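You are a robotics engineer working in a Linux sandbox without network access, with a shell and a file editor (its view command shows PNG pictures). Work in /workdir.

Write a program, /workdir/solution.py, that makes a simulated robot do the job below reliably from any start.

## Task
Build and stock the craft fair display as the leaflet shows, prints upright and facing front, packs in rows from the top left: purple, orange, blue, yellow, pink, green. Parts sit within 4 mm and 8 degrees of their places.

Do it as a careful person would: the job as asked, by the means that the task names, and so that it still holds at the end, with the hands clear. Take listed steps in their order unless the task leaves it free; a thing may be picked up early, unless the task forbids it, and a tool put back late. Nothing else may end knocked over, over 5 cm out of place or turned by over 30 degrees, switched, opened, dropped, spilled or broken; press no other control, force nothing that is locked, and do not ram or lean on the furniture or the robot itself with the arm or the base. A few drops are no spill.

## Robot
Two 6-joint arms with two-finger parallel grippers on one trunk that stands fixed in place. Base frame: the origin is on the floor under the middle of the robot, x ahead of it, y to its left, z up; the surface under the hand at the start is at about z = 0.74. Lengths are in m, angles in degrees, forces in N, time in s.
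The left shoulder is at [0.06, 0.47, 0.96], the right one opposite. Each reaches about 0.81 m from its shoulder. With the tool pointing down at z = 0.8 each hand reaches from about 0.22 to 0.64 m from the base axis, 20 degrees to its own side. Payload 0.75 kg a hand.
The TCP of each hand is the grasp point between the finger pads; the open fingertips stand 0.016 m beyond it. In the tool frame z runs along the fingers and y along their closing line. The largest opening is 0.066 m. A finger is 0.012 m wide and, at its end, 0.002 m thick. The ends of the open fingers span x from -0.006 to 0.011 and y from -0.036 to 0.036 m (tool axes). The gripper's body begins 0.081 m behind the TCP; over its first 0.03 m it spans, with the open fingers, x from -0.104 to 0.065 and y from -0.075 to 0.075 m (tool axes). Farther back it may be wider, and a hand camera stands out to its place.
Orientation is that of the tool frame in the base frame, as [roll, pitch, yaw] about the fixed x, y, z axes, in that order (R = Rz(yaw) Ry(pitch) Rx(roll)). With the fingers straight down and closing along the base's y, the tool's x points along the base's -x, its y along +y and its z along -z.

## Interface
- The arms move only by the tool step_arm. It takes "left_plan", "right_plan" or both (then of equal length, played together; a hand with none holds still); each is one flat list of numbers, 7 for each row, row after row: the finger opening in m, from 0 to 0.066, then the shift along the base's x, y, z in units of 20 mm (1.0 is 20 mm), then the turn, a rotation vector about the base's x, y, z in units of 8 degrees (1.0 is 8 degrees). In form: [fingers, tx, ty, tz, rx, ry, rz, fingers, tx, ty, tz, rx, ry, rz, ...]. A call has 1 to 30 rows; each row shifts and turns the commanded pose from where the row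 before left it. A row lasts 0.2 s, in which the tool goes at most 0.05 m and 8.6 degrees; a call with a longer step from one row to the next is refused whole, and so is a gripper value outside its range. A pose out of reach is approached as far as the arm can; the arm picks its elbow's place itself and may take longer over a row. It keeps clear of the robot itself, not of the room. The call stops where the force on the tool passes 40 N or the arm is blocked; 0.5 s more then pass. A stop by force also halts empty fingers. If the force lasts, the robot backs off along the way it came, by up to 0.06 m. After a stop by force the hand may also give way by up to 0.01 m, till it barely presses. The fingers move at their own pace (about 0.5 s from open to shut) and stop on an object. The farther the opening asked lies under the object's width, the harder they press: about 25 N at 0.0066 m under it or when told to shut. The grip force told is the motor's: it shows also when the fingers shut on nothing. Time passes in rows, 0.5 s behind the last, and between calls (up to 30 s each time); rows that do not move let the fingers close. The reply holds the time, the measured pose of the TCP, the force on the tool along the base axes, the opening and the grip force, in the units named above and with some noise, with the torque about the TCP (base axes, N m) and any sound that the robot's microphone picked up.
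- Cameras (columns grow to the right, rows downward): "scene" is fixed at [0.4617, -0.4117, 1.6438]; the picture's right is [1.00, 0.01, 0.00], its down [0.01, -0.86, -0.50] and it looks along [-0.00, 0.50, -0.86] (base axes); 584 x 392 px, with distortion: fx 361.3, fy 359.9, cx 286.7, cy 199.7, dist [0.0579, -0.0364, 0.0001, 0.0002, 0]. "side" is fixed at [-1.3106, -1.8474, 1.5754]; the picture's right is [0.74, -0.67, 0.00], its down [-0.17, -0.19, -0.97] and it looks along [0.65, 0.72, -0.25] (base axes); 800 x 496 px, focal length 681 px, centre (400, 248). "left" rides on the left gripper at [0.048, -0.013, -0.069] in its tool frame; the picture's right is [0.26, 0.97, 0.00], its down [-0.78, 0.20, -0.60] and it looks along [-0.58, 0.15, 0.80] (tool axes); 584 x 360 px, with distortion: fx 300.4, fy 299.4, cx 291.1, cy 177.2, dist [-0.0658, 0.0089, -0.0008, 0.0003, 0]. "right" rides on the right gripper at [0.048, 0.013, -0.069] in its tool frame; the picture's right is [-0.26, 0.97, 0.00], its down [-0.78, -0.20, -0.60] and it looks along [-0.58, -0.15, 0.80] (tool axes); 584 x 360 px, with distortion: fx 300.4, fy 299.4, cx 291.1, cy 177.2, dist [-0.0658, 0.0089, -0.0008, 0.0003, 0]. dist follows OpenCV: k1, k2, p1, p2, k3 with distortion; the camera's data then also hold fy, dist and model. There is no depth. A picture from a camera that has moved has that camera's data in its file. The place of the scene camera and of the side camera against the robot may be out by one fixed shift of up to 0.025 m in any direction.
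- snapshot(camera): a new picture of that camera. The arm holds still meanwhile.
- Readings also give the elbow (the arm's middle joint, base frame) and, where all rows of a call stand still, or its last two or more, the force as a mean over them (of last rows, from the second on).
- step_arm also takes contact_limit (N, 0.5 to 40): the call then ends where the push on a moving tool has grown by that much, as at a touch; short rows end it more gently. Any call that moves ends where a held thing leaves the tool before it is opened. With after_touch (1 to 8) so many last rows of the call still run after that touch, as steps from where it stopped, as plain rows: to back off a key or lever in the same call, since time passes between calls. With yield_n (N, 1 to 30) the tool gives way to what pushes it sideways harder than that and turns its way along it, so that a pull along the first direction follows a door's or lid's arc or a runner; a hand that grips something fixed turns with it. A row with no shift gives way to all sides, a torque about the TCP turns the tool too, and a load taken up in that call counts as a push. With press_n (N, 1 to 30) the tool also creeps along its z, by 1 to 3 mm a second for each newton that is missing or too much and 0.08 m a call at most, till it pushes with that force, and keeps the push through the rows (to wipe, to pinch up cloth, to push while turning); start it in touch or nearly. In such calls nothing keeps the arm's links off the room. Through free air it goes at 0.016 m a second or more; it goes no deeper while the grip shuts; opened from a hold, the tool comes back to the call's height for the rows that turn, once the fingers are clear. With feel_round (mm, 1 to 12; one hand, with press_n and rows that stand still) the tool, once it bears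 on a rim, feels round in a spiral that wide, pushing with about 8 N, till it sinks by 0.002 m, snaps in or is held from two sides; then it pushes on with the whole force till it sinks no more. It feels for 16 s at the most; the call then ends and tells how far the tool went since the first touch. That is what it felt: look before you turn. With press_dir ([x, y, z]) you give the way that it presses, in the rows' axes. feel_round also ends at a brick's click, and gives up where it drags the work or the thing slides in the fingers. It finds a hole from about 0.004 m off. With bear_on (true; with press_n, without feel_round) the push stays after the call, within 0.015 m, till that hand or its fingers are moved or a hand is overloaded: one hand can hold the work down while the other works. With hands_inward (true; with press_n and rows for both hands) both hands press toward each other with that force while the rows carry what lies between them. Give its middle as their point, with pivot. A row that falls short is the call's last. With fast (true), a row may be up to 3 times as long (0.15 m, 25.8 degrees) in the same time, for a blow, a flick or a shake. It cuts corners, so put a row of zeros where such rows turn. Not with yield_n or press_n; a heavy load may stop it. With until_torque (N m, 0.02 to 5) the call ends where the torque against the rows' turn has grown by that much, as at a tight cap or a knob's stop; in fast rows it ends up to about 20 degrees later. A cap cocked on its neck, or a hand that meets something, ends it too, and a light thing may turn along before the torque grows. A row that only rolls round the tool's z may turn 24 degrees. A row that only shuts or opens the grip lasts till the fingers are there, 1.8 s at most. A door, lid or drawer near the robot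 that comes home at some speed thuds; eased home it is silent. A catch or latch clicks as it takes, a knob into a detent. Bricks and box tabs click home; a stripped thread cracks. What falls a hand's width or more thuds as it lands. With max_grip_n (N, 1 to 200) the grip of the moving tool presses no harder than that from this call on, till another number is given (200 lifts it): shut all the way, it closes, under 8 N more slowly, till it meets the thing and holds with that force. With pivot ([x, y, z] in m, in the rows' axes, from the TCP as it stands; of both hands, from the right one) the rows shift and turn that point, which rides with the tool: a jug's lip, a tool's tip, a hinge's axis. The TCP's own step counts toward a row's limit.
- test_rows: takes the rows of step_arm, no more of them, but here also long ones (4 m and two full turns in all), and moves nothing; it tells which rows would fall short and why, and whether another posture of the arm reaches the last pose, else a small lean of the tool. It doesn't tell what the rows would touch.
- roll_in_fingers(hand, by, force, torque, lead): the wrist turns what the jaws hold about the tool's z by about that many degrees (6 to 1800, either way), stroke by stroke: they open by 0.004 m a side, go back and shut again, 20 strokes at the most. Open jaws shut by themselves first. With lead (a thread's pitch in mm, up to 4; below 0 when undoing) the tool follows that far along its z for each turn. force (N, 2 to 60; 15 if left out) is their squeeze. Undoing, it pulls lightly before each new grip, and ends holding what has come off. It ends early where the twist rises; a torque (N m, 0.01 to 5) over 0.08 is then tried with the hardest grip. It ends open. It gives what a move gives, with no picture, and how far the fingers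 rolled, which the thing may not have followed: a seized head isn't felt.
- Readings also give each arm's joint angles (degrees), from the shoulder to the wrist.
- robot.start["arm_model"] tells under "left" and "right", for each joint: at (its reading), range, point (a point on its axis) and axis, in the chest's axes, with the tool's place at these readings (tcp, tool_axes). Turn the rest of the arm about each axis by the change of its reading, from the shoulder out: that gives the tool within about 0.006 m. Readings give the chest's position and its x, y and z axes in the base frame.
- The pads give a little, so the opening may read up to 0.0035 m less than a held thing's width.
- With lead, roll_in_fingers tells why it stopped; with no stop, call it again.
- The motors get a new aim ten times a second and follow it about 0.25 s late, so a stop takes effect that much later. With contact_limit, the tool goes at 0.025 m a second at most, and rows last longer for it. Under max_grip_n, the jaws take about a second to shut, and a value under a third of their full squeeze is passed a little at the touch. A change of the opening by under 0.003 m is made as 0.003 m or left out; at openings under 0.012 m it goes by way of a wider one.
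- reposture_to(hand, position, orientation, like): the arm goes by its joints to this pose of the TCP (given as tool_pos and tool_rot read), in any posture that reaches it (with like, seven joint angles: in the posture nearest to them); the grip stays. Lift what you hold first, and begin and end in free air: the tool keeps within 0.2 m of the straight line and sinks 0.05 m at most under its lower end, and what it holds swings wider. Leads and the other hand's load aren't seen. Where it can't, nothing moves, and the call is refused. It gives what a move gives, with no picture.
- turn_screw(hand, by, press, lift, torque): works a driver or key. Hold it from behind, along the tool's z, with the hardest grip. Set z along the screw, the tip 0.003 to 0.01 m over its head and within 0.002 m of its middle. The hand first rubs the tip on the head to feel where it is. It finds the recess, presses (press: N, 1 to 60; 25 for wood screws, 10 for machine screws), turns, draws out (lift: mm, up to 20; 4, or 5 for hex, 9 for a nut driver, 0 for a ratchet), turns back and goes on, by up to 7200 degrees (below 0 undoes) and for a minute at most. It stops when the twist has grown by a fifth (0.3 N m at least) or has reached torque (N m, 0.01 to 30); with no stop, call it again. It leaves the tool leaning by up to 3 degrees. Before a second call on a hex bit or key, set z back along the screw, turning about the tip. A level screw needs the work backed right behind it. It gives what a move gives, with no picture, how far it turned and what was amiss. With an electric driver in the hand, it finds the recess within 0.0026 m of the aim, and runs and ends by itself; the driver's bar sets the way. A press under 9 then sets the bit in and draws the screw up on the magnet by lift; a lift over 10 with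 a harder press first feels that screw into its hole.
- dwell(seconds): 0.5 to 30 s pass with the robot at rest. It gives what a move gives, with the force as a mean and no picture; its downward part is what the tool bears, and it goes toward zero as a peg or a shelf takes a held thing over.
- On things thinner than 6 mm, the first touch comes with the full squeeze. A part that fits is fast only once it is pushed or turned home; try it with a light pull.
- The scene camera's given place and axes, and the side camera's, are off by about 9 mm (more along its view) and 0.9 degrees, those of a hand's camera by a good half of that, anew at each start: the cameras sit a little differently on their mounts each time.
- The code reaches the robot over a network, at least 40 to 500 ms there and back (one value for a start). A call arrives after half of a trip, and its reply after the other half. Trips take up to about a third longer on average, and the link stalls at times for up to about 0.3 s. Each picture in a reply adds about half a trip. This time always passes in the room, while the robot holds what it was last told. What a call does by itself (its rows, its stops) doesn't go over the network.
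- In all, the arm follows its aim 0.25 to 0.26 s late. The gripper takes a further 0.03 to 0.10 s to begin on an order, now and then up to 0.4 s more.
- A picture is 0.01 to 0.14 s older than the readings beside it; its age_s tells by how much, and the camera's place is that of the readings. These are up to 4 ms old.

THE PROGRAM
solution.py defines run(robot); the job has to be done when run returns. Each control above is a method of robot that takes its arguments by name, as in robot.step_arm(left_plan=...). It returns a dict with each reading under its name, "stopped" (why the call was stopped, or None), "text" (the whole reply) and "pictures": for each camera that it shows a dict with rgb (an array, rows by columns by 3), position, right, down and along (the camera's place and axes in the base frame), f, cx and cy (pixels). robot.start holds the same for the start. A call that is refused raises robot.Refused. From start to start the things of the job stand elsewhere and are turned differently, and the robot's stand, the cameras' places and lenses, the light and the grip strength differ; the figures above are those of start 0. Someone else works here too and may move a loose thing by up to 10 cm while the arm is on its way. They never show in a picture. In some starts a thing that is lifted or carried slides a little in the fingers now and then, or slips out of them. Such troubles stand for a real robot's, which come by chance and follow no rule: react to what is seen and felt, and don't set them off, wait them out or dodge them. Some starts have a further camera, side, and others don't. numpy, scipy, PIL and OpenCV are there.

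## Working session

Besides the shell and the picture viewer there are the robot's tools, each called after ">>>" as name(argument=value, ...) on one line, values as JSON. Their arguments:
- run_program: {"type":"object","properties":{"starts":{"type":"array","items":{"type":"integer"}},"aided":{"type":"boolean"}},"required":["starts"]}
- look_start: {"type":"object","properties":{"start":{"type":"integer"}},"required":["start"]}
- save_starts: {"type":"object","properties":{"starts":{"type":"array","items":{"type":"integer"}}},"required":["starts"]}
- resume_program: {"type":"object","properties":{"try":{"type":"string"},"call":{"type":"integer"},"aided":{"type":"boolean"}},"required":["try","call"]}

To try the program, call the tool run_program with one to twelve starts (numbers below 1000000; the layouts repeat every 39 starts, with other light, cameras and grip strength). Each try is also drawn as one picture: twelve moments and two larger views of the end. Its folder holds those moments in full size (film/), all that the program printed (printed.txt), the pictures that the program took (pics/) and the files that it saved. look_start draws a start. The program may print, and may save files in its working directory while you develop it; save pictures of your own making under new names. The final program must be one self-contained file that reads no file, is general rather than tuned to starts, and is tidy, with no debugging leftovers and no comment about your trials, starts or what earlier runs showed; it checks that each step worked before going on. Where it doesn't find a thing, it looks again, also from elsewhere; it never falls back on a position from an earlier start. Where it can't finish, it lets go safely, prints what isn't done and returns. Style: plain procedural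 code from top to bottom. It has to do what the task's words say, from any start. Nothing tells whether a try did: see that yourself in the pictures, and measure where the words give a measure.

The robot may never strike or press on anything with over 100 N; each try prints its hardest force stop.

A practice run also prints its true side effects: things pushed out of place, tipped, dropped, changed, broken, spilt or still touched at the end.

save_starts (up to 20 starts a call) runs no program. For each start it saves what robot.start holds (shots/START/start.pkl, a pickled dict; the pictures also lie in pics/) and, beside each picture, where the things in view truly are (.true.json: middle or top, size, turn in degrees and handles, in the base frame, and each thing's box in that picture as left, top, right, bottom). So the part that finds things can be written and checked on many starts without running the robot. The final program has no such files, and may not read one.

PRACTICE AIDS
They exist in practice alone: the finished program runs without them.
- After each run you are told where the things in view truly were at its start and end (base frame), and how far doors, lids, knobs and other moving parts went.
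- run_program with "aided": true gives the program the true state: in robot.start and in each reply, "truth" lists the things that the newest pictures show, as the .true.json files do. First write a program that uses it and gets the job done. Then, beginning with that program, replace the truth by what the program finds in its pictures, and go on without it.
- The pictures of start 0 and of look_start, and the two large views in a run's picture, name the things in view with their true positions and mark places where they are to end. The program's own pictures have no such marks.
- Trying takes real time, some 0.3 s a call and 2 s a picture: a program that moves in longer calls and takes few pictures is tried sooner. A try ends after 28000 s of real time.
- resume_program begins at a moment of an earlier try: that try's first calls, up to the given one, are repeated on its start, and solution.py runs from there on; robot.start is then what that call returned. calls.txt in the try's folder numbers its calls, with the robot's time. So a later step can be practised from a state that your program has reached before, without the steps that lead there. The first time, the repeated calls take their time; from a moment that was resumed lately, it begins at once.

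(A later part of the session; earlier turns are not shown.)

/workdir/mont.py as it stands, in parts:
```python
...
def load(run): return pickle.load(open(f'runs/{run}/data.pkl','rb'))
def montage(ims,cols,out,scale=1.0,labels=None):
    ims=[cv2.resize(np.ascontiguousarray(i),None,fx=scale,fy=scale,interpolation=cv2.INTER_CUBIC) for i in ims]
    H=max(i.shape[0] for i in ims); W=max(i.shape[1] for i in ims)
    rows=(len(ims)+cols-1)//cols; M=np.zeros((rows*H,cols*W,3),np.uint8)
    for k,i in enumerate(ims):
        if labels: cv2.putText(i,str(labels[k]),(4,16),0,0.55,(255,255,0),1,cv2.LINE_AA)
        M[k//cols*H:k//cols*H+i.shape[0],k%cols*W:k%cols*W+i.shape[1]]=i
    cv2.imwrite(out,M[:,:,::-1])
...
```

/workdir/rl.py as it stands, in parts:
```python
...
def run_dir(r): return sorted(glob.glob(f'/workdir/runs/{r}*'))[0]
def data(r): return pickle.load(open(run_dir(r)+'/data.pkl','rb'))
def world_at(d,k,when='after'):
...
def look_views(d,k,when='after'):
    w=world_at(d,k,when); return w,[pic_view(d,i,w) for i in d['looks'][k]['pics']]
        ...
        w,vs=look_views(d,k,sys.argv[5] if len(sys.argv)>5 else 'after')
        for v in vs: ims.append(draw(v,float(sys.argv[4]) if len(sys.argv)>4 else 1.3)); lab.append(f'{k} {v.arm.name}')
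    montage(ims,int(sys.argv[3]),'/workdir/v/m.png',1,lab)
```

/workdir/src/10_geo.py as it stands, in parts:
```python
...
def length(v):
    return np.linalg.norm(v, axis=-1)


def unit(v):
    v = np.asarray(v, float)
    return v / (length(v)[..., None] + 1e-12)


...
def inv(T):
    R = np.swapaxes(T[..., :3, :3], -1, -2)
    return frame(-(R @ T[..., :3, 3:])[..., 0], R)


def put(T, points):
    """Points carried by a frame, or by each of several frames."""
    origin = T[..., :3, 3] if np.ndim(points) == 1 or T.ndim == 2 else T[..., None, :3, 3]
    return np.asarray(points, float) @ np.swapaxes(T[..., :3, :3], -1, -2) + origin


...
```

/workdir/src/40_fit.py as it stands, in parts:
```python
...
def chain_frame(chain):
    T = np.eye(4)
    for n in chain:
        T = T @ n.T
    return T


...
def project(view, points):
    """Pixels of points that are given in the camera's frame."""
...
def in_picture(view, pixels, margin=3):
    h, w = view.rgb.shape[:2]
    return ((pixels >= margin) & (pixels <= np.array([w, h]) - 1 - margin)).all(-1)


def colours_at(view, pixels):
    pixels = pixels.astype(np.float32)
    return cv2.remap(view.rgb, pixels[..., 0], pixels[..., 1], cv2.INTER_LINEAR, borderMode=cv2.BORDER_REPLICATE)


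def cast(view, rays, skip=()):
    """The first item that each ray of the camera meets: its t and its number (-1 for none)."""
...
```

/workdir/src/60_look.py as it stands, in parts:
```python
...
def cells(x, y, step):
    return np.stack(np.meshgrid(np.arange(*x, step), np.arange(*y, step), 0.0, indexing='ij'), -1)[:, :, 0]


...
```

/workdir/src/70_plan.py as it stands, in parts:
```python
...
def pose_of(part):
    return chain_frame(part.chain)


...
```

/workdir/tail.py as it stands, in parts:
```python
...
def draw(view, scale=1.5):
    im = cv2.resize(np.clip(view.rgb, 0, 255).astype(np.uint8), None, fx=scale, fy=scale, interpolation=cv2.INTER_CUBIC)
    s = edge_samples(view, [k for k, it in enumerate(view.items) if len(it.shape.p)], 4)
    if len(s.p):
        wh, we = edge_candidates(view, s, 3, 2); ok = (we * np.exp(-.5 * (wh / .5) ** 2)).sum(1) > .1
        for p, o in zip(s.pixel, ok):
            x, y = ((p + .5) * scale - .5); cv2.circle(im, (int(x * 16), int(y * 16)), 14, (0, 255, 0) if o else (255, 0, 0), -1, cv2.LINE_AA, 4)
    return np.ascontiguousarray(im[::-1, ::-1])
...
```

```bash
cd /workdir; grep -H 'left the tool' runs/*/log.txt | cut -c1-120; echo; grep -H 'TEXT' runs/015*/log.txt | cut -c1-200; echo; for s in 0 2 3 4 5 6 8 10 13 14 16; do echo "== $s"; grep 'SETBACK in do_job\|REFUTED' runs/015_start$s/log.txt | cut -c1-110; done
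```

```text
runs/015_start3/log.txt: 145.8   STOPPED stopped in row 6 (left hand): the held thing left the tool; the commanded pose 
runs/015_start7/log.txt: 232.8   STOPPED stopped in row 20 (left hand): the held thing left the tool; the commanded pose

runs/015_start7/log.txt: 232.8   TEXT heard: thud, thud

== 0
 145.2 SETBACK in do_job the shelf 1 needs another grip
 162.8        REFUTED shelf 1 loose 0.00/29
 162.8 SETBACK in do_job something has been moved
 165.9        REFUTED shelf 1 loose 0.04/50
 177.5        REFUTED shelf 1 loose 0.00/29
 177.5 SETBACK in do_job something has been moved
 184.3        REFUTED shelf 1 loose 0.11/35
 617.2        REFUTED pack 1 placed 0.06/32
 643.5        REFUTED spray loose 0.43/53
 728.4        REFUTED shelf 2 placed 0.18/60
== 2
 284.2 SETBACK in do_job the sign is not seen where it was
 408.2        REFUTED spray loose 0.43/91
 419.9        REFUTED spray loose 0.43/88
 426.4        REFUTED spray loose 0.42/90
 476.5        REFUTED sign placed 0.21/89
 552.9        REFUTED sign placed 0.32/91
 586.6        REFUTED sign placed 0.27/82
 608.9        REFUTED sign placed 0.34/59
 608.9        REFUTED spray loose 0.42/33
 670.7        REFUTED spray loose 0.39/103
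 714.8        REFUTED pack 5 placed 0.12/33
 721.7        REFUTED pack 5 placed 0.11/28
 745.4 SETBACK in do_job no place to look from
 745.4 SETBACK in do_job no place to look from
 745.4 SETBACK in do_job no place to look from
 781.0 SETBACK in do_job no place to look from
 781.0 SETBACK in do_job no place to look from
 781.0 SETBACK in do_job no place to look from
 781.0 SETBACK in do_job no place to look from
 783.9        REFUTED pack 5 placed 0.00/33
 792.5        REFUTED pack 5 placed 0.30/33
 800.0        REFUTED pack 5 placed 0.21/33
== 3
 145.8 SETBACK in do_job the shelf 2 has slipped out
 560.0        REFUTED spray loose 0.42/31
 565.1        REFUTED spray loose 0.08/25
 612.5 SETBACK in do_job the spray needs another grip
 725.5        REFUTED sign placed 0.23/43
== 4
 101.5        REFUTED shelf 1 loose 0.38/26
 270.3        REFUTED spray loose 0.41/71
 310.7 SETBACK in do_job the sign is not seen where it was
 334.0 SETBACK in do_job the sign is not seen where it was
 677.3        REFUTED side 2 placed 0.13/30
 694.5        REFUTED shelf 2 placed 0.20/46
 701.5        REFUTED shelf 2 placed 0.27/41
== 5
  98.7        REFUTED shelf 1 loose 0.15/26
 147.1        REFUTED shelf 1 loose 0.04/47
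 147.1 SETBACK in do_job something has been moved
 167.4        REFUTED shelf 1 loose 0.02/48
 167.4 SETBACK in do_job something has been moved
 183.9        REFUTED shelf 1 loose 0.00/45
 183.9 SETBACK in do_job something has been moved
 199.6        REFUTED shelf 1 loose 0.00/46
 199.6 SETBACK in do_job something has been moved
 218.1 SETBACK in do_job the shelf 1 is not seen where it was
 238.8        REFUTED shelf 3 loose 0.37/115
 238.8 SETBACK in do_job something has been moved
 258.4        REFUTED shelf 3 loose 0.23/124
 258.4 SETBACK in do_job something has been moved
== 6
 289.8        REFUTED spray loose 0.40/65
 296.3 SETBACK in do_job the sign is not seen where it was
 323.4 SETBACK in do_job the sign is not seen where it was
 429.3        REFUTED spray loose 0.42/62
 429.3 SETBACK in do_job something has been moved
 479.1        REFUTED spray loose 0.25/76
 486.4        REFUTED spray loose 0.29/68
 490.8        REFUTED spray loose 0.26/88
 555.2        REFUTED side 1 placed 0.12/51
 578.3        REFUTED pack 1 placed 0.33/51
 586.0        REFUTED pack 1 placed 0.24/37
 591.4        REFUTED pack 1 placed 0.24/37
 605.7        REFUTED spray loose 0.18/50
 625.6        REFUTED pack 3 placed 0.11/28
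 667.7        REFUTED pack 5 placed 0.14/28
 672.3        REFUTED pack 5 placed 0.14/28
 790.1        REFUTED pack 5 placed 0.15/27
 790.1        REFUTED pack 6 placed 0.31/26
== 8
 117.7        REFUTED spray loose 0.40/42
 123.0        REFUTED spray loose 0.40/42
 487.5        REFUTED spray loose 0.44/32
 542.7        REFUTED pack 6 placed 0.32/75
 551.1        REFUTED spray loose 0.29/132
 551.1 SETBACK in do_job something has been moved
 583.8        REFUTED spray loose 0.41/129
 583.8 SETBACK in do_job something has been moved
 653.1 SETBACK in do_job the spray is held another way round
 729.8        REFUTED sign placed 0.24/78
== 10
 123.4        REFUTED spray loose 0.42/79
 225.5        REFUTED spray loose 0.41/32
 230.7        REFUTED spray loose 0.33/45
 421.9        REFUTED sign placed 0.24/29
 499.3        REFUTED spray loose 0.44/133
 540.2        REFUTED pack 2 placed 0.00/25
 556.0        REFUTED pack 2 placed 0.14/28
 556.0        REFUTED shelf 2 placed 0.21/28
 570.2        REFUTED pack 2 placed 0.18/28
 573.5        REFUTED pack 2 placed 0.33/39
 581.1        REFUTED pack 2 placed 0.19/27
 588.0 SETBACK in do_job the spray does not sit right
 623.8        REFUTED pack 6 placed 0.12/26
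 630.8        REFUTED pack 6 placed 0.16/25
 636.1        REFUTED pack 6 placed 0.15/26
== 13
 183.6        REFUTED spray loose 0.38/45
 194.4        REFUTED spray loose 0.44/50
 199.7        REFUTED spray loose 0.45/49
 316.6        REFUTED spray loose 0.41/76
 346.1 SETBACK in do_job no place to look from
 346.1 SETBACK in do_job no place to look from
 369.0        REFUTED side 1 placed 0.23/57
 369.0        REFUTED spray loose 0.25/60
 374.1 SETBACK in do_job the pack 4 does not sit right
 491.5        REFUTED pack 6 placed 0.21/72
 496.5        REFUTED pack 6 placed 0.13/105
 539.2        REFUTED pack 6 placed 0.07/57
 554.3        REFUTED pack 6 placed 0.23/80
 575.4        REFUTED pack 6 placed 0.14/28
 596.2        REFUTED side 2 placed 0.27/55
 596.2 SETBACK in do_job the spray needs another grip
 617.2        REFUTED pack 6 placed 0.16/32
 623.5        REFUTED side 2 placed 0.30/50
 640.5 SETBACK in do_job the spray is not seen in the hand
 646.1 SETBACK in do_job the spray is not seen in the hand
 672.1 SETBACK in do_job the spray does not sit right
 678.6        REFUTED spray loose 0.42/31
 689.1        REFUTED spray loose 0.32/25
 696.7        REFUTED spray loose 0.37/41
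 718.7 SETBACK in do_job the spray is not seen in the hand
 723.4 SETBACK in do_job the spray is not seen in the hand
== 14
 459.9        REFUTED pack 1 placed 0.29/75
 459.9        REFUTED sign placed 0.26/31
== 16
 117.1        REFUTED side 1 placed 0.31/29
 130.2        REFUTED shelf 3 loose 0.27/85
 130.2 SETBACK in do_job something has been moved
 397.2        REFUTED side 1 placed 0.07/55
 450.9        REFUTED side 1 placed 0.12/58
 450.9        REFUTED side 2 placed 0.29/42
 454.0 SETBACK in do_job the pack 1 does not go in
 474.3        REFUTED side 1 placed 0.26/58
 525.8 SETBACK in do_job the pack 1 does not go in
 543.0        REFUTED side 2 placed 0.20/79
 560.1        REFUTED side 1 placed 0.14/58
 560.1        REFUTED side 2 placed 0.24/89
 577.4        REFUTED side 2 placed 0.08/84
 594.9        REFUTED side 1 placed 0.17/58
 594.9        REFUTED side 2 placed 0.22/90
 598.0 SETBACK in do_job the pack 1 does not go in
 692.4        REFUTED side 1 placed 0.28/65
 695.7        REFUTED side 1 placed 0.18/55
 714.1        REFUTED side 1 placed 0.09/46
 728.8        REFUTED side 1 placed 0.23/64
 732.1        REFUTED side 1 placed 0.17/46
 749.2 SETBACK in do_job the pack 1 does not go in
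 821.2 SETBACK in do_job the pack 1 does not go in
 896.5 SETBACK in do_job the pack 1 does not go in
 956.7 SETBACK in do_job the pack 1 is not seen in the hand
```

```bash
cd /workdir; export OMP_NUM_THREADS=1; awk '$1>128 && $1<260' runs/015_start5/log.txt | grep -v ' play ' | cut -c1-170 | head -60; python rl.py 015_start5 '[16,19,22]' 3 1.0
```

```text
 132.9   look#13 n64 0.5s known 0.90/659 l [-0.2 -0.6 -0.1 -0.   0.   0. ] r [-0.2  0.2  0.  -0.   0.   0. ]
 132.9        side 2 held 0.94/125 at [  0.3 -84.7   3.1  -0.2   0.6   0. ] moved [-0.9 -0.5 -0.1 -0.2  0.5 -0.1] sd [0.2 0.1 0.3 0.2 0.3 0.1] slip [-0.   0.   0.5 -0.7 -
 138.6   look#14 n68 0.7s known 0.91/828 l [-0.1 -0.3 -0.1  0.   0.  -0. ] r [-0.3  0.2 -0.4  0.   0.  -0. ]
 138.6        side 2 placed 0.86/167 at [  0.3 -84.6   2.8  -0.    0.    0. ] moved [-0.   0.1 -0.3  0.2 -0.5  0. ] sd [0.3 0.2 0.3 0.2 0.2 0.1]
 138.6 DO_JOB bottom shelf real 273
 138.6 PICK_UP shelf 3 left cost 5.2 w20 p[ 0  0 15] a[ 0. -0. -1.] c[ 0. -1.  0.] real 274
 147.1   look#15 n70 0.4s known 0.98/66 l [ 0.5  0.1 -0.5  0.  -0.1  0. ]
 147.1        REFUTED shelf 1 loose 0.04/47
 147.1        shelf 3 loose 0.99/176 at [-163.9  368.1    1.4   -0.5    0.3   13.1] moved [-0.3 -0.6  0.6 -0.6  0.8 -0. ] sd [0.7 0.5 0.7 0.4 1.7 0.1]
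 147.1 SETBACK in pick_up something has been moved
 147.1 SETBACK in do_job something has been moved
 147.1 GET_CLEAR  real 286
 147.1 TAKE_STOCK
 151.8   look#16 n72 0.2s known 0.90/405 l [-0.2 -0.4 -0.1 -0.  -0.   0. ]
 151.8   look#17 n73 0.2s known 0.92/804 r [-0.4  0.2 -0.3 -0.1 -0.1  0. ]
 156.3   look#18 n75 0.2s known 0.91/407 l [-0.  -0.3  0.  -0.   0.   0. ]
 156.3   look#19 n76 0.2s known 0.92/695 r [-0.8  0.3 -0.5  0.  -0.   0. ]
 161.0   look#20 n78 0.1s known 0.83/350 l [ 0.2 -0.   0.1  0.1 -0.  -0. ]
 161.0   stock 4s []
 161.0         shelf 1 loose [-57.5 311.4   2.2] [-7.7 -0.2 -0.1]
 161.0         shelf 2 loose [ 35.8 333.6   1.1] [-0.1 -0.1  1.5]
 161.0         shelf 3 loose [-163.9  368.5    1.7] [-0.5 -0.  13.2]
 161.0         spray loose [-181.7 -402.7   -1.2] [ -0.2   1.2 142.5]
 161.0 DO_JOB bottom shelf real 314
 161.0 PICK_UP shelf 3 left cost 4.9 w20 p[ 0  0 15] a[ 0. -0. -1.] c[ 0. -1.  0.] real 314
 167.4   look#21 n80 0.3s known 0.97/68 l [ 0.1  0.3 -0.2 -0.  -0.1 -0. ]
 167.4        REFUTED shelf 1 loose 0.02/48
 167.4        shelf 3 loose 1.00/114 at [-164.   368.1    1.4   -0.5    0.4   13.2] moved [-0.1 -0.3 -0.2 -0.5  1.   0. ] sd [0.7 0.5 0.8 0.4 1.7 0.1]
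 167.4 SETBACK in pick_up something has been moved
 167.4 SETBACK in do_job something has been moved
 167.4 GET_CLEAR  real 323
 167.4 TAKE_STOCK
 171.9   look#22 n82 0.2s known 0.84/385 l [ 0.3 -0.1 -0.3 -0.1  0.1  0. ]
 171.9   look#23 n83 0.2s known 0.90/747 r [-0.3  0.4 -0.3  0.  -0.   0. ]
 176.7   look#24 n85 0.2s known 0.92/522 l [ 0.  -0.1  0.1  0.   0.   0. ]
 176.7   look#25 n86 0.2s known 0.88/783 r [ 0.1 -0.4 -0.3 -0.1 -0.   0.1]
 176.7   stock 3s []
 176.7         shelf 1 loose [-56.8 311.4   2.2] [-9.1 -0.2 -0.1]
 176.7         shelf 2 loose [ 35.8 333.5   1. ] [ 0.  -0.   1.5]
 176.7         shelf 3 loose [-164.9  368.5    1.9] [ 2.   0.1 13.2]
 176.7         spray loose [-181.8 -402.6   -1.6] [ -0.3   1.1 142.6]
 176.7 DO_JOB bottom shelf real 342
 176.7 PICK_UP shelf 3 left cost 4.8 w20 p[ 0  0 15] a[ 0. -0. -1.] c[ 0. -1.  0.] real 343
 183.9   look#26 n88 0.4s known 1.00/65 l [-0.1 -0.  -0.   0.  -0.  -0. ]
 183.9        REFUTED shelf 1 loose 0.00/45
 183.9        shelf 3 loose 0.97/173 at [-163.7  368.3    1.1   -0.4   -0.4   13.2] moved [ 1.1 -0.5 -0.8 -0.5 -2.3 -0. ] sd [0.1 0.5 0.7 0.4 0.3 0.1]
 183.9 SETBACK in pick_up something has been moved
 183.9 SETBACK in do_job something has been moved
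 183.9 GET_CLEAR  real 352
 183.9 TAKE_STOCK
 188.5   look#27 n90 0.2s known 0.93/365 l [-0.   0.  -0.2  0.   0.   0. ]
 188.5   look#28 n91 0.2s known 0.91/868 r [ 0.1 -0.1 -0.1 -0.1 -0.1  0.1]
 193.2   look#29 n93 0.1s known 0.95/274 l [ 0.1 -0.  -0.2 -0.  -0.  -0. ]
 193.2   look#30 n94 0.2s known 0.88/675 r [-0.5  0.2 -0.4  0.1  0.  -0. ]
 193.2   stock 3s []
 193.2         shelf 1 loose [-57.1 311.8   2.1] [-8.3  0.2  0. ]
 193.2         shelf 2 loose [ 35.9 333.5   0.8] [-0.2  0.   1.4]
 193.2         shelf 3 loose [-164.1  368.4    1.9] [ 1.2 -0.5 13.2]
 193.2         spray loose [-181.8 -402.9   -1.8] [ -0.1   1.2 143. ]
 193.2 DO_JOB bottom shelf real 371
```

View /workdir/v/m.png

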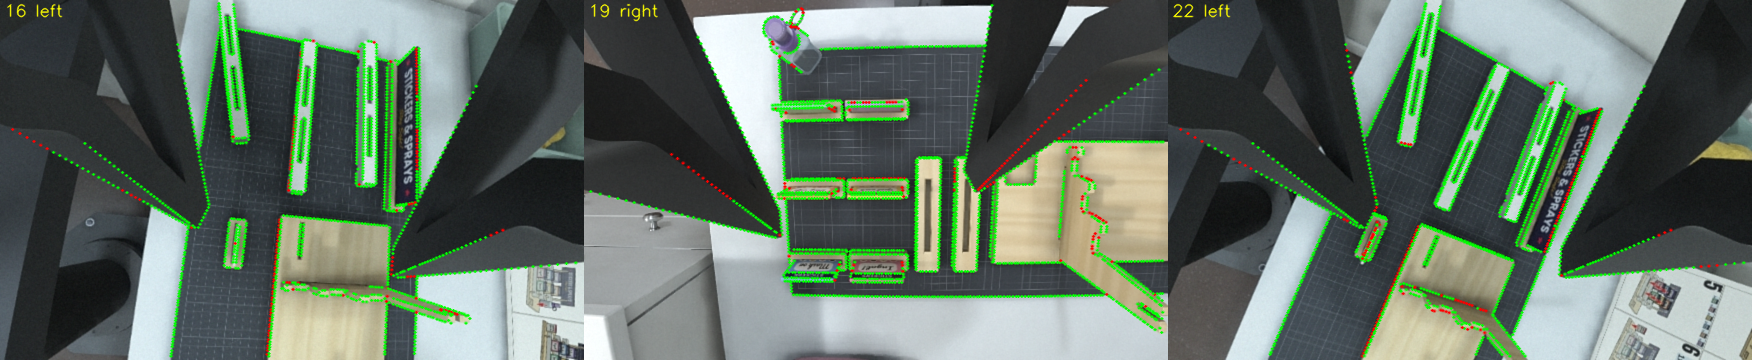

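```bash
cd /workdir; export OMP_NUM_THREADS=1; awk '$1>345 && $1<426' runs/015_start16/log.txt | cut -c1-200 | head -70
```

```text
 347.0     play n198 r 3 at [-114.1 -311.4   87.5] miss [ 1.4  1.2 -1.3] dq [ 0.05  0.44 -0.44 -0.08  0.05  0.02] w 15.9 F [1.5 1.4 2.4]
 348.7     play n199 r 4 at [-114.8 -318.9   61.8] miss [ 0.5  0.3 -0.9] dq [-0.13  0.08  0.01  0.23 -0.32 -0.1 ] w 15.9 F [1.8 0.6 2.8]
 350.2     play n200 r 2 at [-114.8 -319.    61.5] miss [-0.  -0.1 -0.3] dq [-0.01  0.03  0.02 -0.01 -0.05  0.  ] w 3.0 F [0.8 2.3 5.6]
 352.1     play n201 r 5 at [-116.2 -320.8   96.8] miss [-1.3 -1.7 -0.6] dq [-0.   -0.06  0.32 -0.18  0.08  0.36] w 3.0 F [ 0.7 -0.3 -4.1]
 352.1 HAND_OVER w60 p[ 0  0 54] a[1. 0. 0.] c[ 0.  0. -1.] at [ -93. -143.  127.   20.   -4.  -16.] real 742
 362.3     play n203 l 40 at [-164.9 -142.   179.2] miss [ 2.7  0.1 -1. ] dq [-0.22  0.63 -0.74 -0.13  0.48  1.11] w 65.9 F [ 0.7 -1.8  2. ]
 362.3     play n203 r 6 at [-101.4 -165.6  182.8] miss [-0.9  0.6  1.6] dq [ 0.05 -0.06 -0.21  0.19  0.34 -0.42] w 3.0 F [-3.6 -3.2 -1.5]
 362.3   look#44 n205 0.4s known 0.89/329 l [-0.1  0.4 -0.4 -0.1 -0.1  0.1] r [ 0.1 -0.3 -0.1 -0.   0.1 -0. ]
 362.3        pack 1 held 0.91/112 at [ -94.1 -142.4  128.3   19.8   -3.3  -15.8] moved [ 0.2 -0.2 -0.1 -0.6 -0.1  0.1] sd [0.2 0.1 0.4 0.2 0.3 0.4] slip [ 0.2  0.2 -1.1  0.1  0.8 -0. ]
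 365.1     play n206 l 4 at [-133.2 -150.8  182.1] miss [ 1.5  0.6 -0.1] dq [-0.12  0.16 -0.25  0.08  0.16  0.25] w 65.9 F [-3.   8.7  3. ]
 366.8     play n207 l 4 at [-108.3 -158.9  182.8] miss [ 0.4 -0.1  0.4] dq [-0.03 -0.05 -0.07  0.16 -0.11  0.07] w 65.9 F [-2.3  9.4  2.8]
 368.3     play n208 l 2 at [-107.9 -159.5  182.7] miss [ 0.4 -0.6 -0.1] dq [-0.03  0.18 -0.28 -0.08 -0.01 -0.02] w 58.8 F [-2.1  7.8  2.5]
 369.9     play n209 r 2 at [-101.4 -165.   182.8] miss [-0.8  0.9 -0.1] dq [ 0.09 -0.01  0.05  0.13 -0.1   0.14] w 15.9 F [-3.2 -2.6  0.7]
 371.6     play n210 r 4 at [-103.9 -169.9  219.7] miss [-1.2 -1.1 -0.9] dq [ 0.07 -0.17  0.43 -0.16 -0.08  0.07] w 15.9 F [ 0.   0.  -3.6]
 371.6 PUT_IN left w60 p[ 0  0 54] a[ 1.  0. -0.] c[-0.  0. -1.] real 776
 371.6   SHORT left 5.6
 371.6   SHORT left 5.6
 371.6   SHORT right 3.7
 381.4     play n212 l 18 at [ 11.8  40.  191.4] miss [0.1 0.1 2.1] dq [-0.02  0.02  0.   -0.48  0.5   0.13] w 58.8 F [ 3.3 -6.  -4.2]
 381.4     play n212 r 31 at [ -41.9 -103.3  168.6] miss [0.2 1.2 1.9] dq [-0.01  0.09 -0.49  0.23  0.31 -0.29] w 65.9 F [-8.2 -6.9 -1.3]
 381.4   look#45 n214 1.2s known 0.84/733 r [-0.1 -0.6 -0.2 -0.   0.2  0. ] l [-0.3 -0.   0.6  0.   0.1 -0.1]
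 381.4        pack 1 held 0.74/139 at [ 17.3  40.6 133.9   0.7   5.1  -0.7] moved [-3.8  0.5  0.6  0.6  5.7 -0.7] sd [0.2 0.1 0.2 0.4 0.4 0.2] slip [ 0.3 -0.1  0.6  0.7  5.6  0.8]
 381.4        shelf 2 placed 0.91/155 at [29.2  0.2 69.2 -0.1 -0.7  0. ] moved [ 0.2  0.1 -0.2  0.1 -0.4  0.1] sd [0.4 0.3 0.4 0.3 0.6 0.2]
 385.1     play n215 l 5 at [ 18.5  39.  158.5] miss [-0.6 -1.2 -0.7] dq [ 0.09  0.07 -0.04 -0.07 -0.11 -0.13] w 58.8 F [-3.2  4.7  2.6]
 386.4     play n216 l 2 at [ 19.7  38.9 152.6] miss [ 0.5 -1.3 -0.5] dq [ 0.06  0.25 -0.51  0.26 -0.08 -0.42] w 58.8 F [-2.7  4.8  3.5]
 387.5     play n217 l 1 at [ 19.   40.4 153.1] miss [-0.2  0.1  0.9] dq [ 0.02 -0.13  0.05  0.09  0.03  0.27] w 58.8 F [ 3.5 -5.7 -5.6]
 389.0     play n218 l 3 at [ 19.1  38.2 147.5] miss [-0.1 -2.   6.4] dq [ 0.06 -0.36 -0.14 -0.52  0.4  -0.52] w 58.8 F [-3.7  3.8  8.2]
 390.4     play n219 l 2 at [ 19.1  38.4 147.4] miss [ 0.6 -3.2  6.2] dq [ 0.   -0.21 -0.35 -0.86  0.29 -0.47] w 58.8 F [ 0.8 -1.9  7.5]
 393.1     play n220 l 9 at [ 18.2  40.8 147.4] miss [ 0.4 -2.1  6.2] dq [ 0.05 -0.35 -0.32 -0.27  0.22 -0.7 ] w 58.8 F [-3.5  5.8  6.9]
 394.5     play n221 l 2 at [ 18.2  40.3 147.3] miss [ 0.2 -2.   6.2] dq [ 0.02 -0.38 -0.12 -0.58  0.27 -0.52] w 58.8 F [-1.4  1.3  7.9]
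 397.2     play n222 l 9 at [ 18.1  38.8 147.4] miss [ 0.  -3.3  6.2] dq [ 0.12 -0.23 -0.41 -0.51  0.33 -0.63] w 58.8 F [-4.8  5.8  8.3]
 397.2   look#46 n224 1.1s known 0.77/653 r [-1.   0.4  0.5 -0.   0.  -0.1] l [ 0.9 -1.7 -0.4  0.1 -0.4 -0.2]
 397.2        REFUTED side 1 placed 0.07/55
 397.2        pack 1 held 0.69/137 at [29.5 36.7 89.6 -0.3 -1.7 -0.2] moved [ 0.6 -2.2 -0.8 -0.6 -0.8  0.1] sd [0.2 0.1 0.2 0.4 0.4 0.2] slip [ 0.3 -0.1  0.8  0.5  5.2  0.4]
 397.2        shelf 2 placed 0.96/149 at [29.8 -1.1 68.4 -0.7 -0.4 -0.4] moved [ 0.6 -1.2 -0.8 -0.7  0.2 -0.5] sd [0.3 0.3 0.3 0.2 0.6 0.2]
 400.3     play n225 l 3 at [ 18.3  38.4 164.9] miss [ 0.5  1.3 -1.1] dq [-0.12 -0.01  0.17  0.02 -0.07  0.11] w 58.8 F [ 4.2 -6.5 -5.9]
 400.3   look#47 n227 1.1s known 0.83/639 r [ 0.7 -0.7 -0.3 -0.   0.1  0.1] l [-0.2  0.3 -0.8 -0.   0.   0. ]
 400.3        pack 1 held 0.69/145 at [ 27.5  38.9 107.8   0.3  -0.4  -0.6] moved [-2.3  0.9 -0.2  0.6  1.1 -0.5] sd [0.2 0.1 0.2 0.3 0.4 0.2] slip [ 0.5 -0.1  0.2  1.   6.3  0.9]
 400.3        shelf 2 placed 0.95/138 at [29.7 -0.1 68.8 -0.2 -0.7 -0.2] moved [-0.1  1.   0.4  0.5 -0.2  0.3] sd [0.4 0.4 0.5 0.5 0.6 0.3]
 403.5     play n228 l 3 at [ 19.8  38.1 159.5] miss [-0.3 -1.8  0.1] dq [ 0.09  0.11 -0.2  -0.16 -0.05 -0.27] w 58.8 F [-3.5  5.6  3.8]
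 404.8     play n229 l 2 at [ 20.1  40.2 152.5] miss [-0.   0.3 -0.8] dq [ 0.    0.19 -0.09 -0.    0.22 -0.13] w 58.8 F [-2.9  4.9  3. ]
 406.3     play n230 l 3 at [ 20.3  39.3 147.4] miss [ 0.2 -0.6  6.1] dq [ 0.02 -0.43 -0.12 -0.1   0.35 -0.73] w 58.8 F [-3.6  5.7  5.7]
 407.6     play n231 l 2 at [ 20.2  38.9 147.2] miss [ 0.8 -1.2  5.9] dq [-0.05 -0.32 -0.24 -0.4   0.3  -0.77] w 58.8 F [ 0.5 -1.8  5.7]
 410.3     play n232 l 9 at [ 19.6  40.6 147.7] miss [0.9 0.  6.4] dq [-0.11 -0.51 -0.02 -0.26  0.27 -0.23] w 58.8 F [-3.2  5.3  6.2]
 411.6     play n233 l 2 at [ 19.7  40.5 147.6] miss [1.1 0.4 6.3] dq [-0.13 -0.49 -0.05 -0.19  0.29 -0.29] w 58.8 F [-2.   4.9  6.8]
 414.4     play n234 l 9 at [ 19.4  40.3 147.8] miss [1.  0.6 6.5] dq [-0.18 -0.66  0.21 -0.37  0.13 -0.1 ] w 58.8 F [-3.3  4.   5.5]
 414.4   look#48 n236 1.1s known 0.85/650 r [-0.2 -0.2 -0.2 -0.   0.  -0. ] l [ 0.5  0.5 -0.8  0.1  0.4 -0. ]
 414.4        pack 1 held 0.70/145 at [31.9 39.3 90.7 -1.5 -2.8  1.5] moved [ 2.3 -0.9  0.1 -1.4 -2.2  1.5] sd [0.1 0.1 0.2 0.4 0.4 0.2] slip [-0.1 -0.2  1.2 -0.6  3.6 -0.4]
 414.4        shelf 2 placed 0.93/147 at [29.1  0.  68.6 -0.6 -0.6 -0.1] moved [-0.6  0.1 -0.2 -0.4  0.1  0.1] sd [0.3 0.3 0.3 0.2 0.6 0.2]
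 417.6     play n237 l 3 at [ 18.6  41.7 167.8] miss [-0.1  0.9  1.5] dq [-0.01 -0.34  0.18  0.28 -0.13  0.13] w 58.8 F [ 3.9 -6.5 -5.5]
 417.6   look#49 n239 1.2s known 0.82/645 r [-0.  -0.5 -0.1 -0.1  0.1  0. ] l [-0.  -0.1 -0.5 -0.   0.   0.1]
 417.6        pack 1 held 0.74/145 at [ 31.6  40.  111.   -1.7  -3.3   1.7] moved [-0.   0.2 -0.2  0.2 -0.7  0.1] sd [0.2 0.1 0.2 0.4 0.4 0.2] slip [ 0.2 -0.1  1.  -0.7  2.9 -0.3]
 417.6        shelf 2 placed 0.95/150 at [29.   0.3 68.9  0.  -0.6  0.3] moved [-0.1  0.2  0.3  0.6 -0.   0.3] sd [0.4 0.4 0.5 0.4 0.6 0.3]
 421.2     play n240 l 4 at [ 19.2  40.5 159.9] miss [0.6 0.1 0.4] dq [-0.13 -0.03  0.11 -0.46 -0.05  0.62] w 58.8 F [-2.   3.1  2.8]
 422.5     play n241 l 2 at [ 18.8  41.8 152.7] miss [ 0.2  1.4 -0.8] dq [-0.01  0.2  -0.14  0.32  0.35 -0.31] w 58.8 F [-2.4  4.8  2.6]
 423.6     play n242 l 1 at [ 18.7  39.9 151.3] miss [ 0.1 -0.5 -1.2] dq [ 0.02  0.21 -0.15 -0.03  0.02 -0.18] w 58.8 F [-0.7 -0.3  1.4]
 425.1     play n243 l 3 at [ 18.4  39.1 147.8] miss [-0.2 -1.4  6.4] dq [ 0.02 -0.66  0.21 -0.48  0.03  0.29] w 58.8 F [-3.7  4.3  6.5]
```

```bash
cd /workdir; export OMP_NUM_THREADS=1; cat > d12.py <<'E'
# zoomed crops round the first part of looks: python d12.py RUN '[looks]' cols scale half [before]
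exec(open('rl.py').read())
d=data(sys.argv[1]); ims=[];lab=[]; sc=float(sys.argv[4]); h=int(sys.argv[5])
for k in eval(sys.argv[2]):
    w,vs=look_views(d,k,sys.argv[6] if len(sys.argv)>6 else 'after'); p=next(p for p in w.parts if p.name==d['looks'][k]['parts'][0])
    for v in vs:
        c=project(v,put(inv(chain_frame(v.chain))@pose_of(p),p.kind.shape.centre)); im=draw(v,sc); H,W=im.shape[:2]
        cx,cy=W-c[0]*sc,H-c[1]*sc; r=int(h*sc); cx=int(np.clip(cx,r,W-r)); cy=int(np.clip(cy,r,H-r))
        ims.append(im[cy-r:cy+r,cx-r:cx+r].copy()); lab.append(f'{k} {v.arm.name}')
montage(ims,int(sys.argv[3]),'/workdir/v/m.png',1,lab)
E
python d12.py 015_start16 '[45,46,48]' 3 2.2 130
```

```text
(no output)
```

View /workdir/v/m.png

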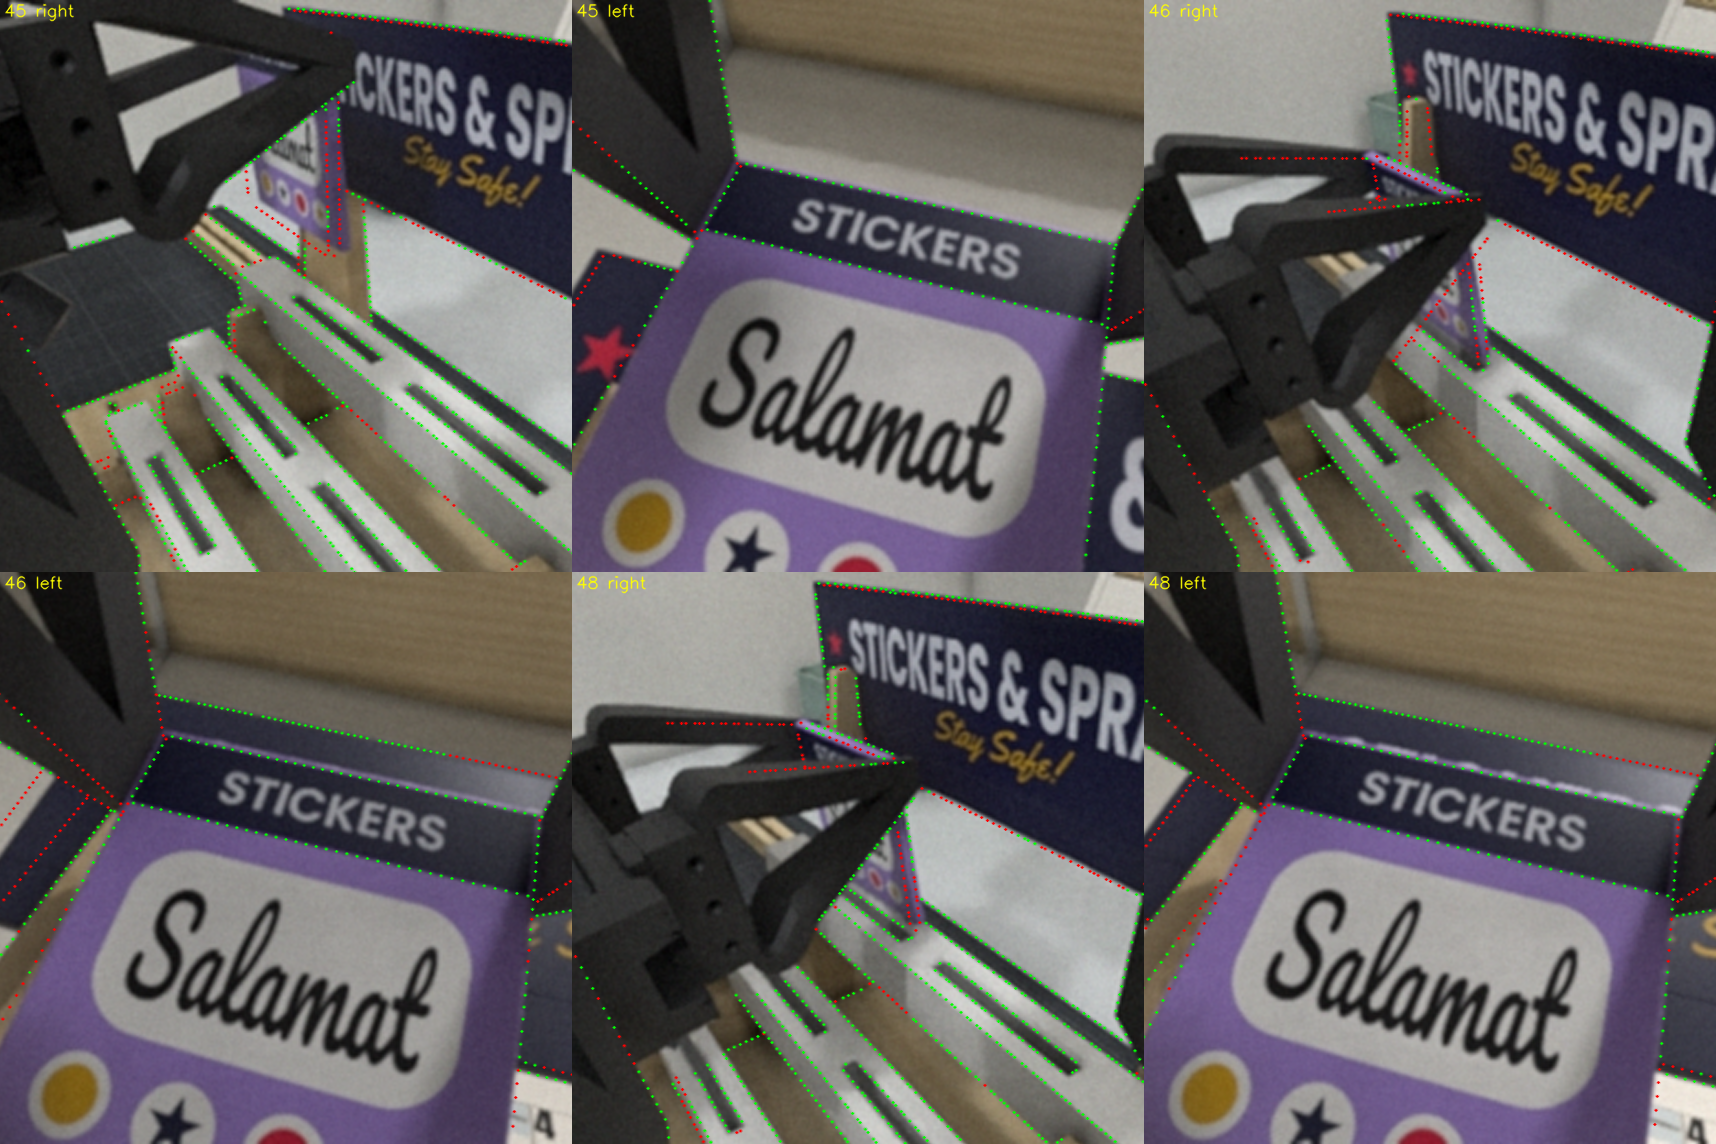

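```bash
cd /workdir; export OMP_NUM_THREADS=1; cat > d13.py <<'E'
# rectified faces of parts from the logged looks
exec(open('rl.py').read())
sort=sys.argv[1]; face=int(sys.argv[2]); best={}
for r in sorted(glob.glob('runs/015_start*')):
    d=data(r[5:]+'' if 0 else os.path.basename(r)) if 0 else pickle.load(open(r+'/data.pkl','rb'))
    for k,L in enumerate(d['looks']):
        if not L['parts'] or not L['parts'][0].startswith(sort): continue
        w,vs=look_views(d,k); p=next(p for p in w.parts if p.name==L['parts'][0]); s=p.kind.shape
        g=cells((0,2*s.half[2]+8),(-s.half[1]-4,s.half[1]+4),0.25 if sort!='sign' else .5); G=np.stack([0*g[...,0]+face*s.half[0],g[...,1]*face,2*s.half[2]+4-g[...,0]],-1)
        for v in vs:
            T=inv(chain_frame(v.chain))@pose_of(p); eye=inv(T)[:3,3]-s.centre; c=face*unit(eye)[0]
            if c<0.3: continue
            P=put(T,G); px=project(v,P); t,wh=cast(v,P[::8,::8].reshape(-1,3)); vis=((t>0.97)&in_picture(v,px[::8,::8].reshape(-1,2))).mean()
            sc=vis**3*c/length(eye); key=(r,p.colour)
            if sc>best.get(key,(0,))[0]: best[key]=(sc,np.clip(colours_at(v,px),0,255).astype(np.uint8),f'{r[14:]} #{k}')
ks=sorted(best,key=lambda k:-best[k][0])[:int(sys.argv[3])]; ks=sorted(ks,key=lambda k:str(k[1]))
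montage([best[k][1] for k in ks],int(sys.argv[4]),'/workdir/v/m%s.png'%sys.argv[5],1,[best[k][2] for k in ks])
E
python d13.py pack -1 24 6 a; python d13.py pack 1 6 6 b
```

```text
Traceback (most recent call last):
  File "/workdir/d13.py", line 17, in <module>
    montage([best[k][1] for k in ks],int(sys.argv[4]),'/workdir/v/m%s.png'%sys.argv[5],1,[best[k][2] for k in ks])
    ~~~~~~~^^^^^^^^^^^^^^^^^^^^^^^^^^^^^^^^^^^^^^^^^^^^^^^^^^^^^^^^^^^^^^^^^^^^^^^^^^^^^^^^^^^^^^^^^^^^^^^^^^^^^^^
  File "/workdir/mont.py", line 5, in montage
    H=max(i.shape[0] for i in ims); W=max(i.shape[1] for i in ims)
ValueError: max() iterable argument is empty
```

View /workdir/v/ma.png

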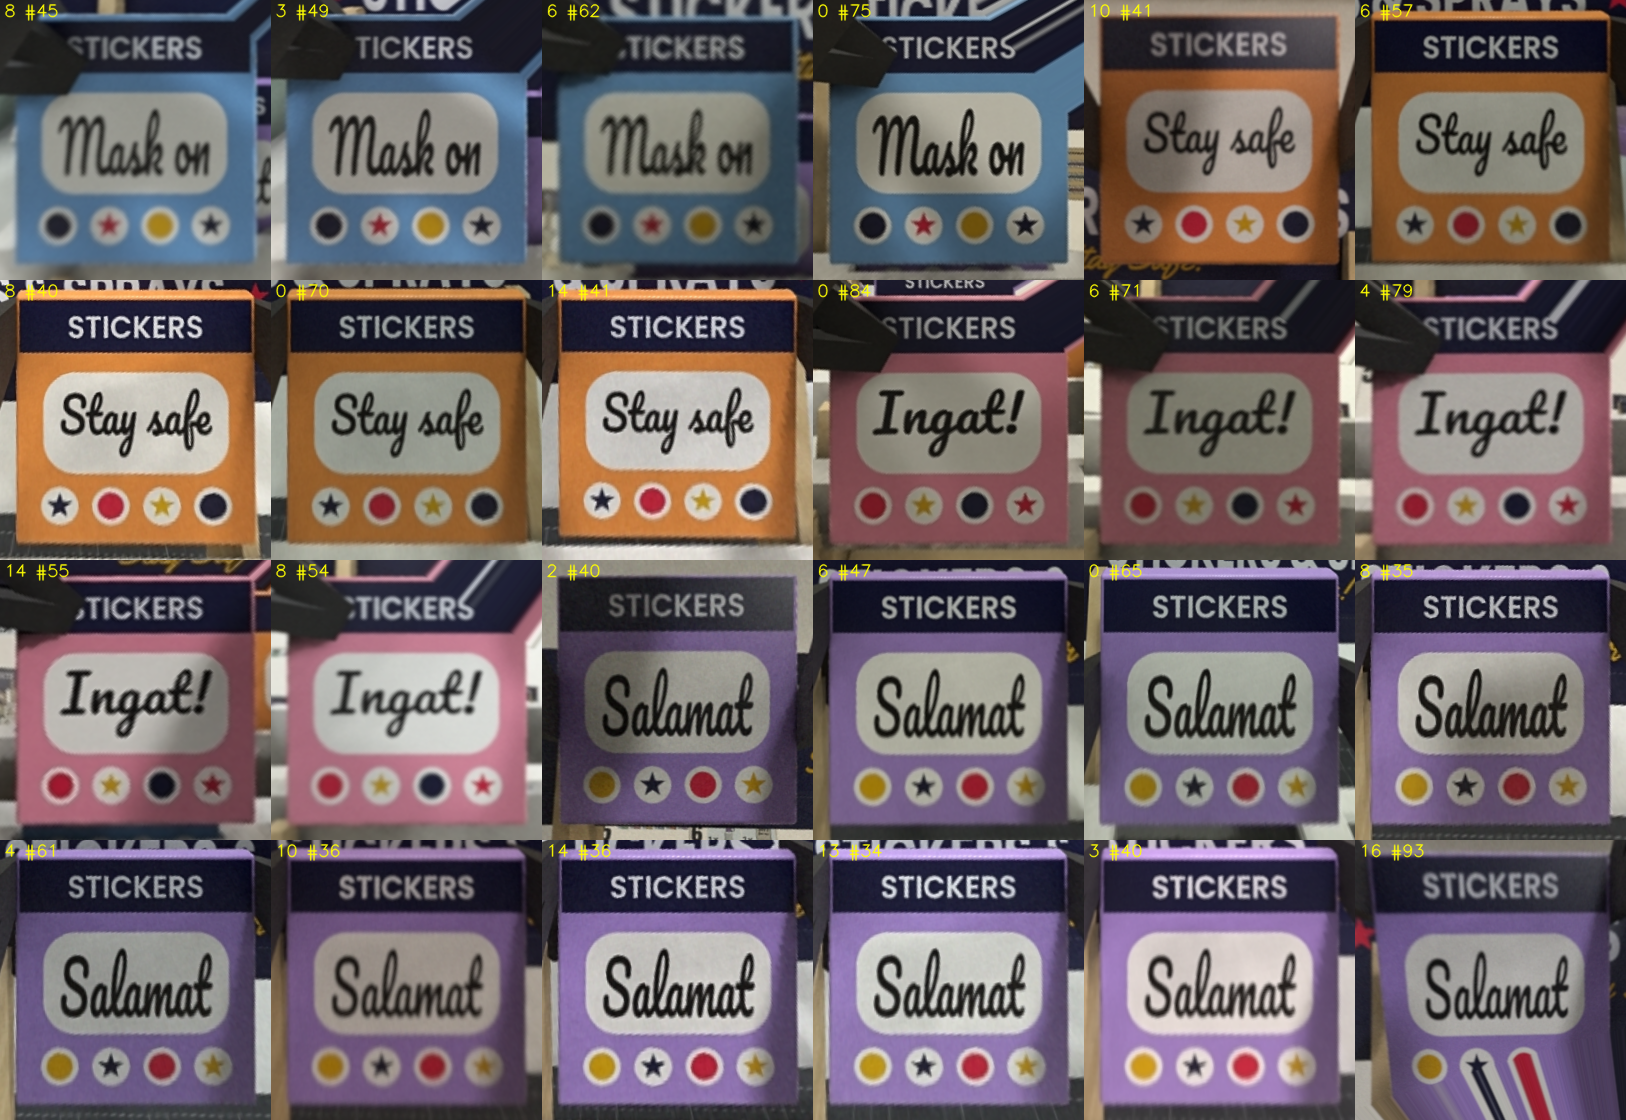

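View /workdir/v/mb.png

```text
The path /workdir/v/mb.png does not exist. Please provide a valid path.
```

```bash
cd /workdir; export OMP_NUM_THREADS=1; python d13.py tag -1 7 7 a; python d13.py sign -1 3 3 b; python d13.py sign 1 3 3 c;  python - <<'E'
import cv2,numpy as np,os
ims=[cv2.imread(f'/workdir/v/m{k}.png') for k in 'abc' if os.path.exists(f'/workdir/v/m{k}.png')]
W=max(i.shape[1] for i in ims)
cv2.imwrite('/workdir/v/m.png',np.vstack([np.pad(i,((0,0),(0,W-i.shape[1]),(0,0))) for i in ims]))
E
```

```text
Traceback (most recent call last):
  File "/workdir/d13.py", line 17, in <module>
    montage([best[k][1] for k in ks],int(sys.argv[4]),'/workdir/v/m%s.png'%sys.argv[5],1,[best[k][2] for k in ks])
    ~~~~~~~^^^^^^^^^^^^^^^^^^^^^^^^^^^^^^^^^^^^^^^^^^^^^^^^^^^^^^^^^^^^^^^^^^^^^^^^^^^^^^^^^^^^^^^^^^^^^^^^^^^^^^^
  File "/workdir/mont.py", line 5, in montage
    H=max(i.shape[0] for i in ims); W=max(i.shape[1] for i in ims)
ValueError: max() iterable argument is empty
```

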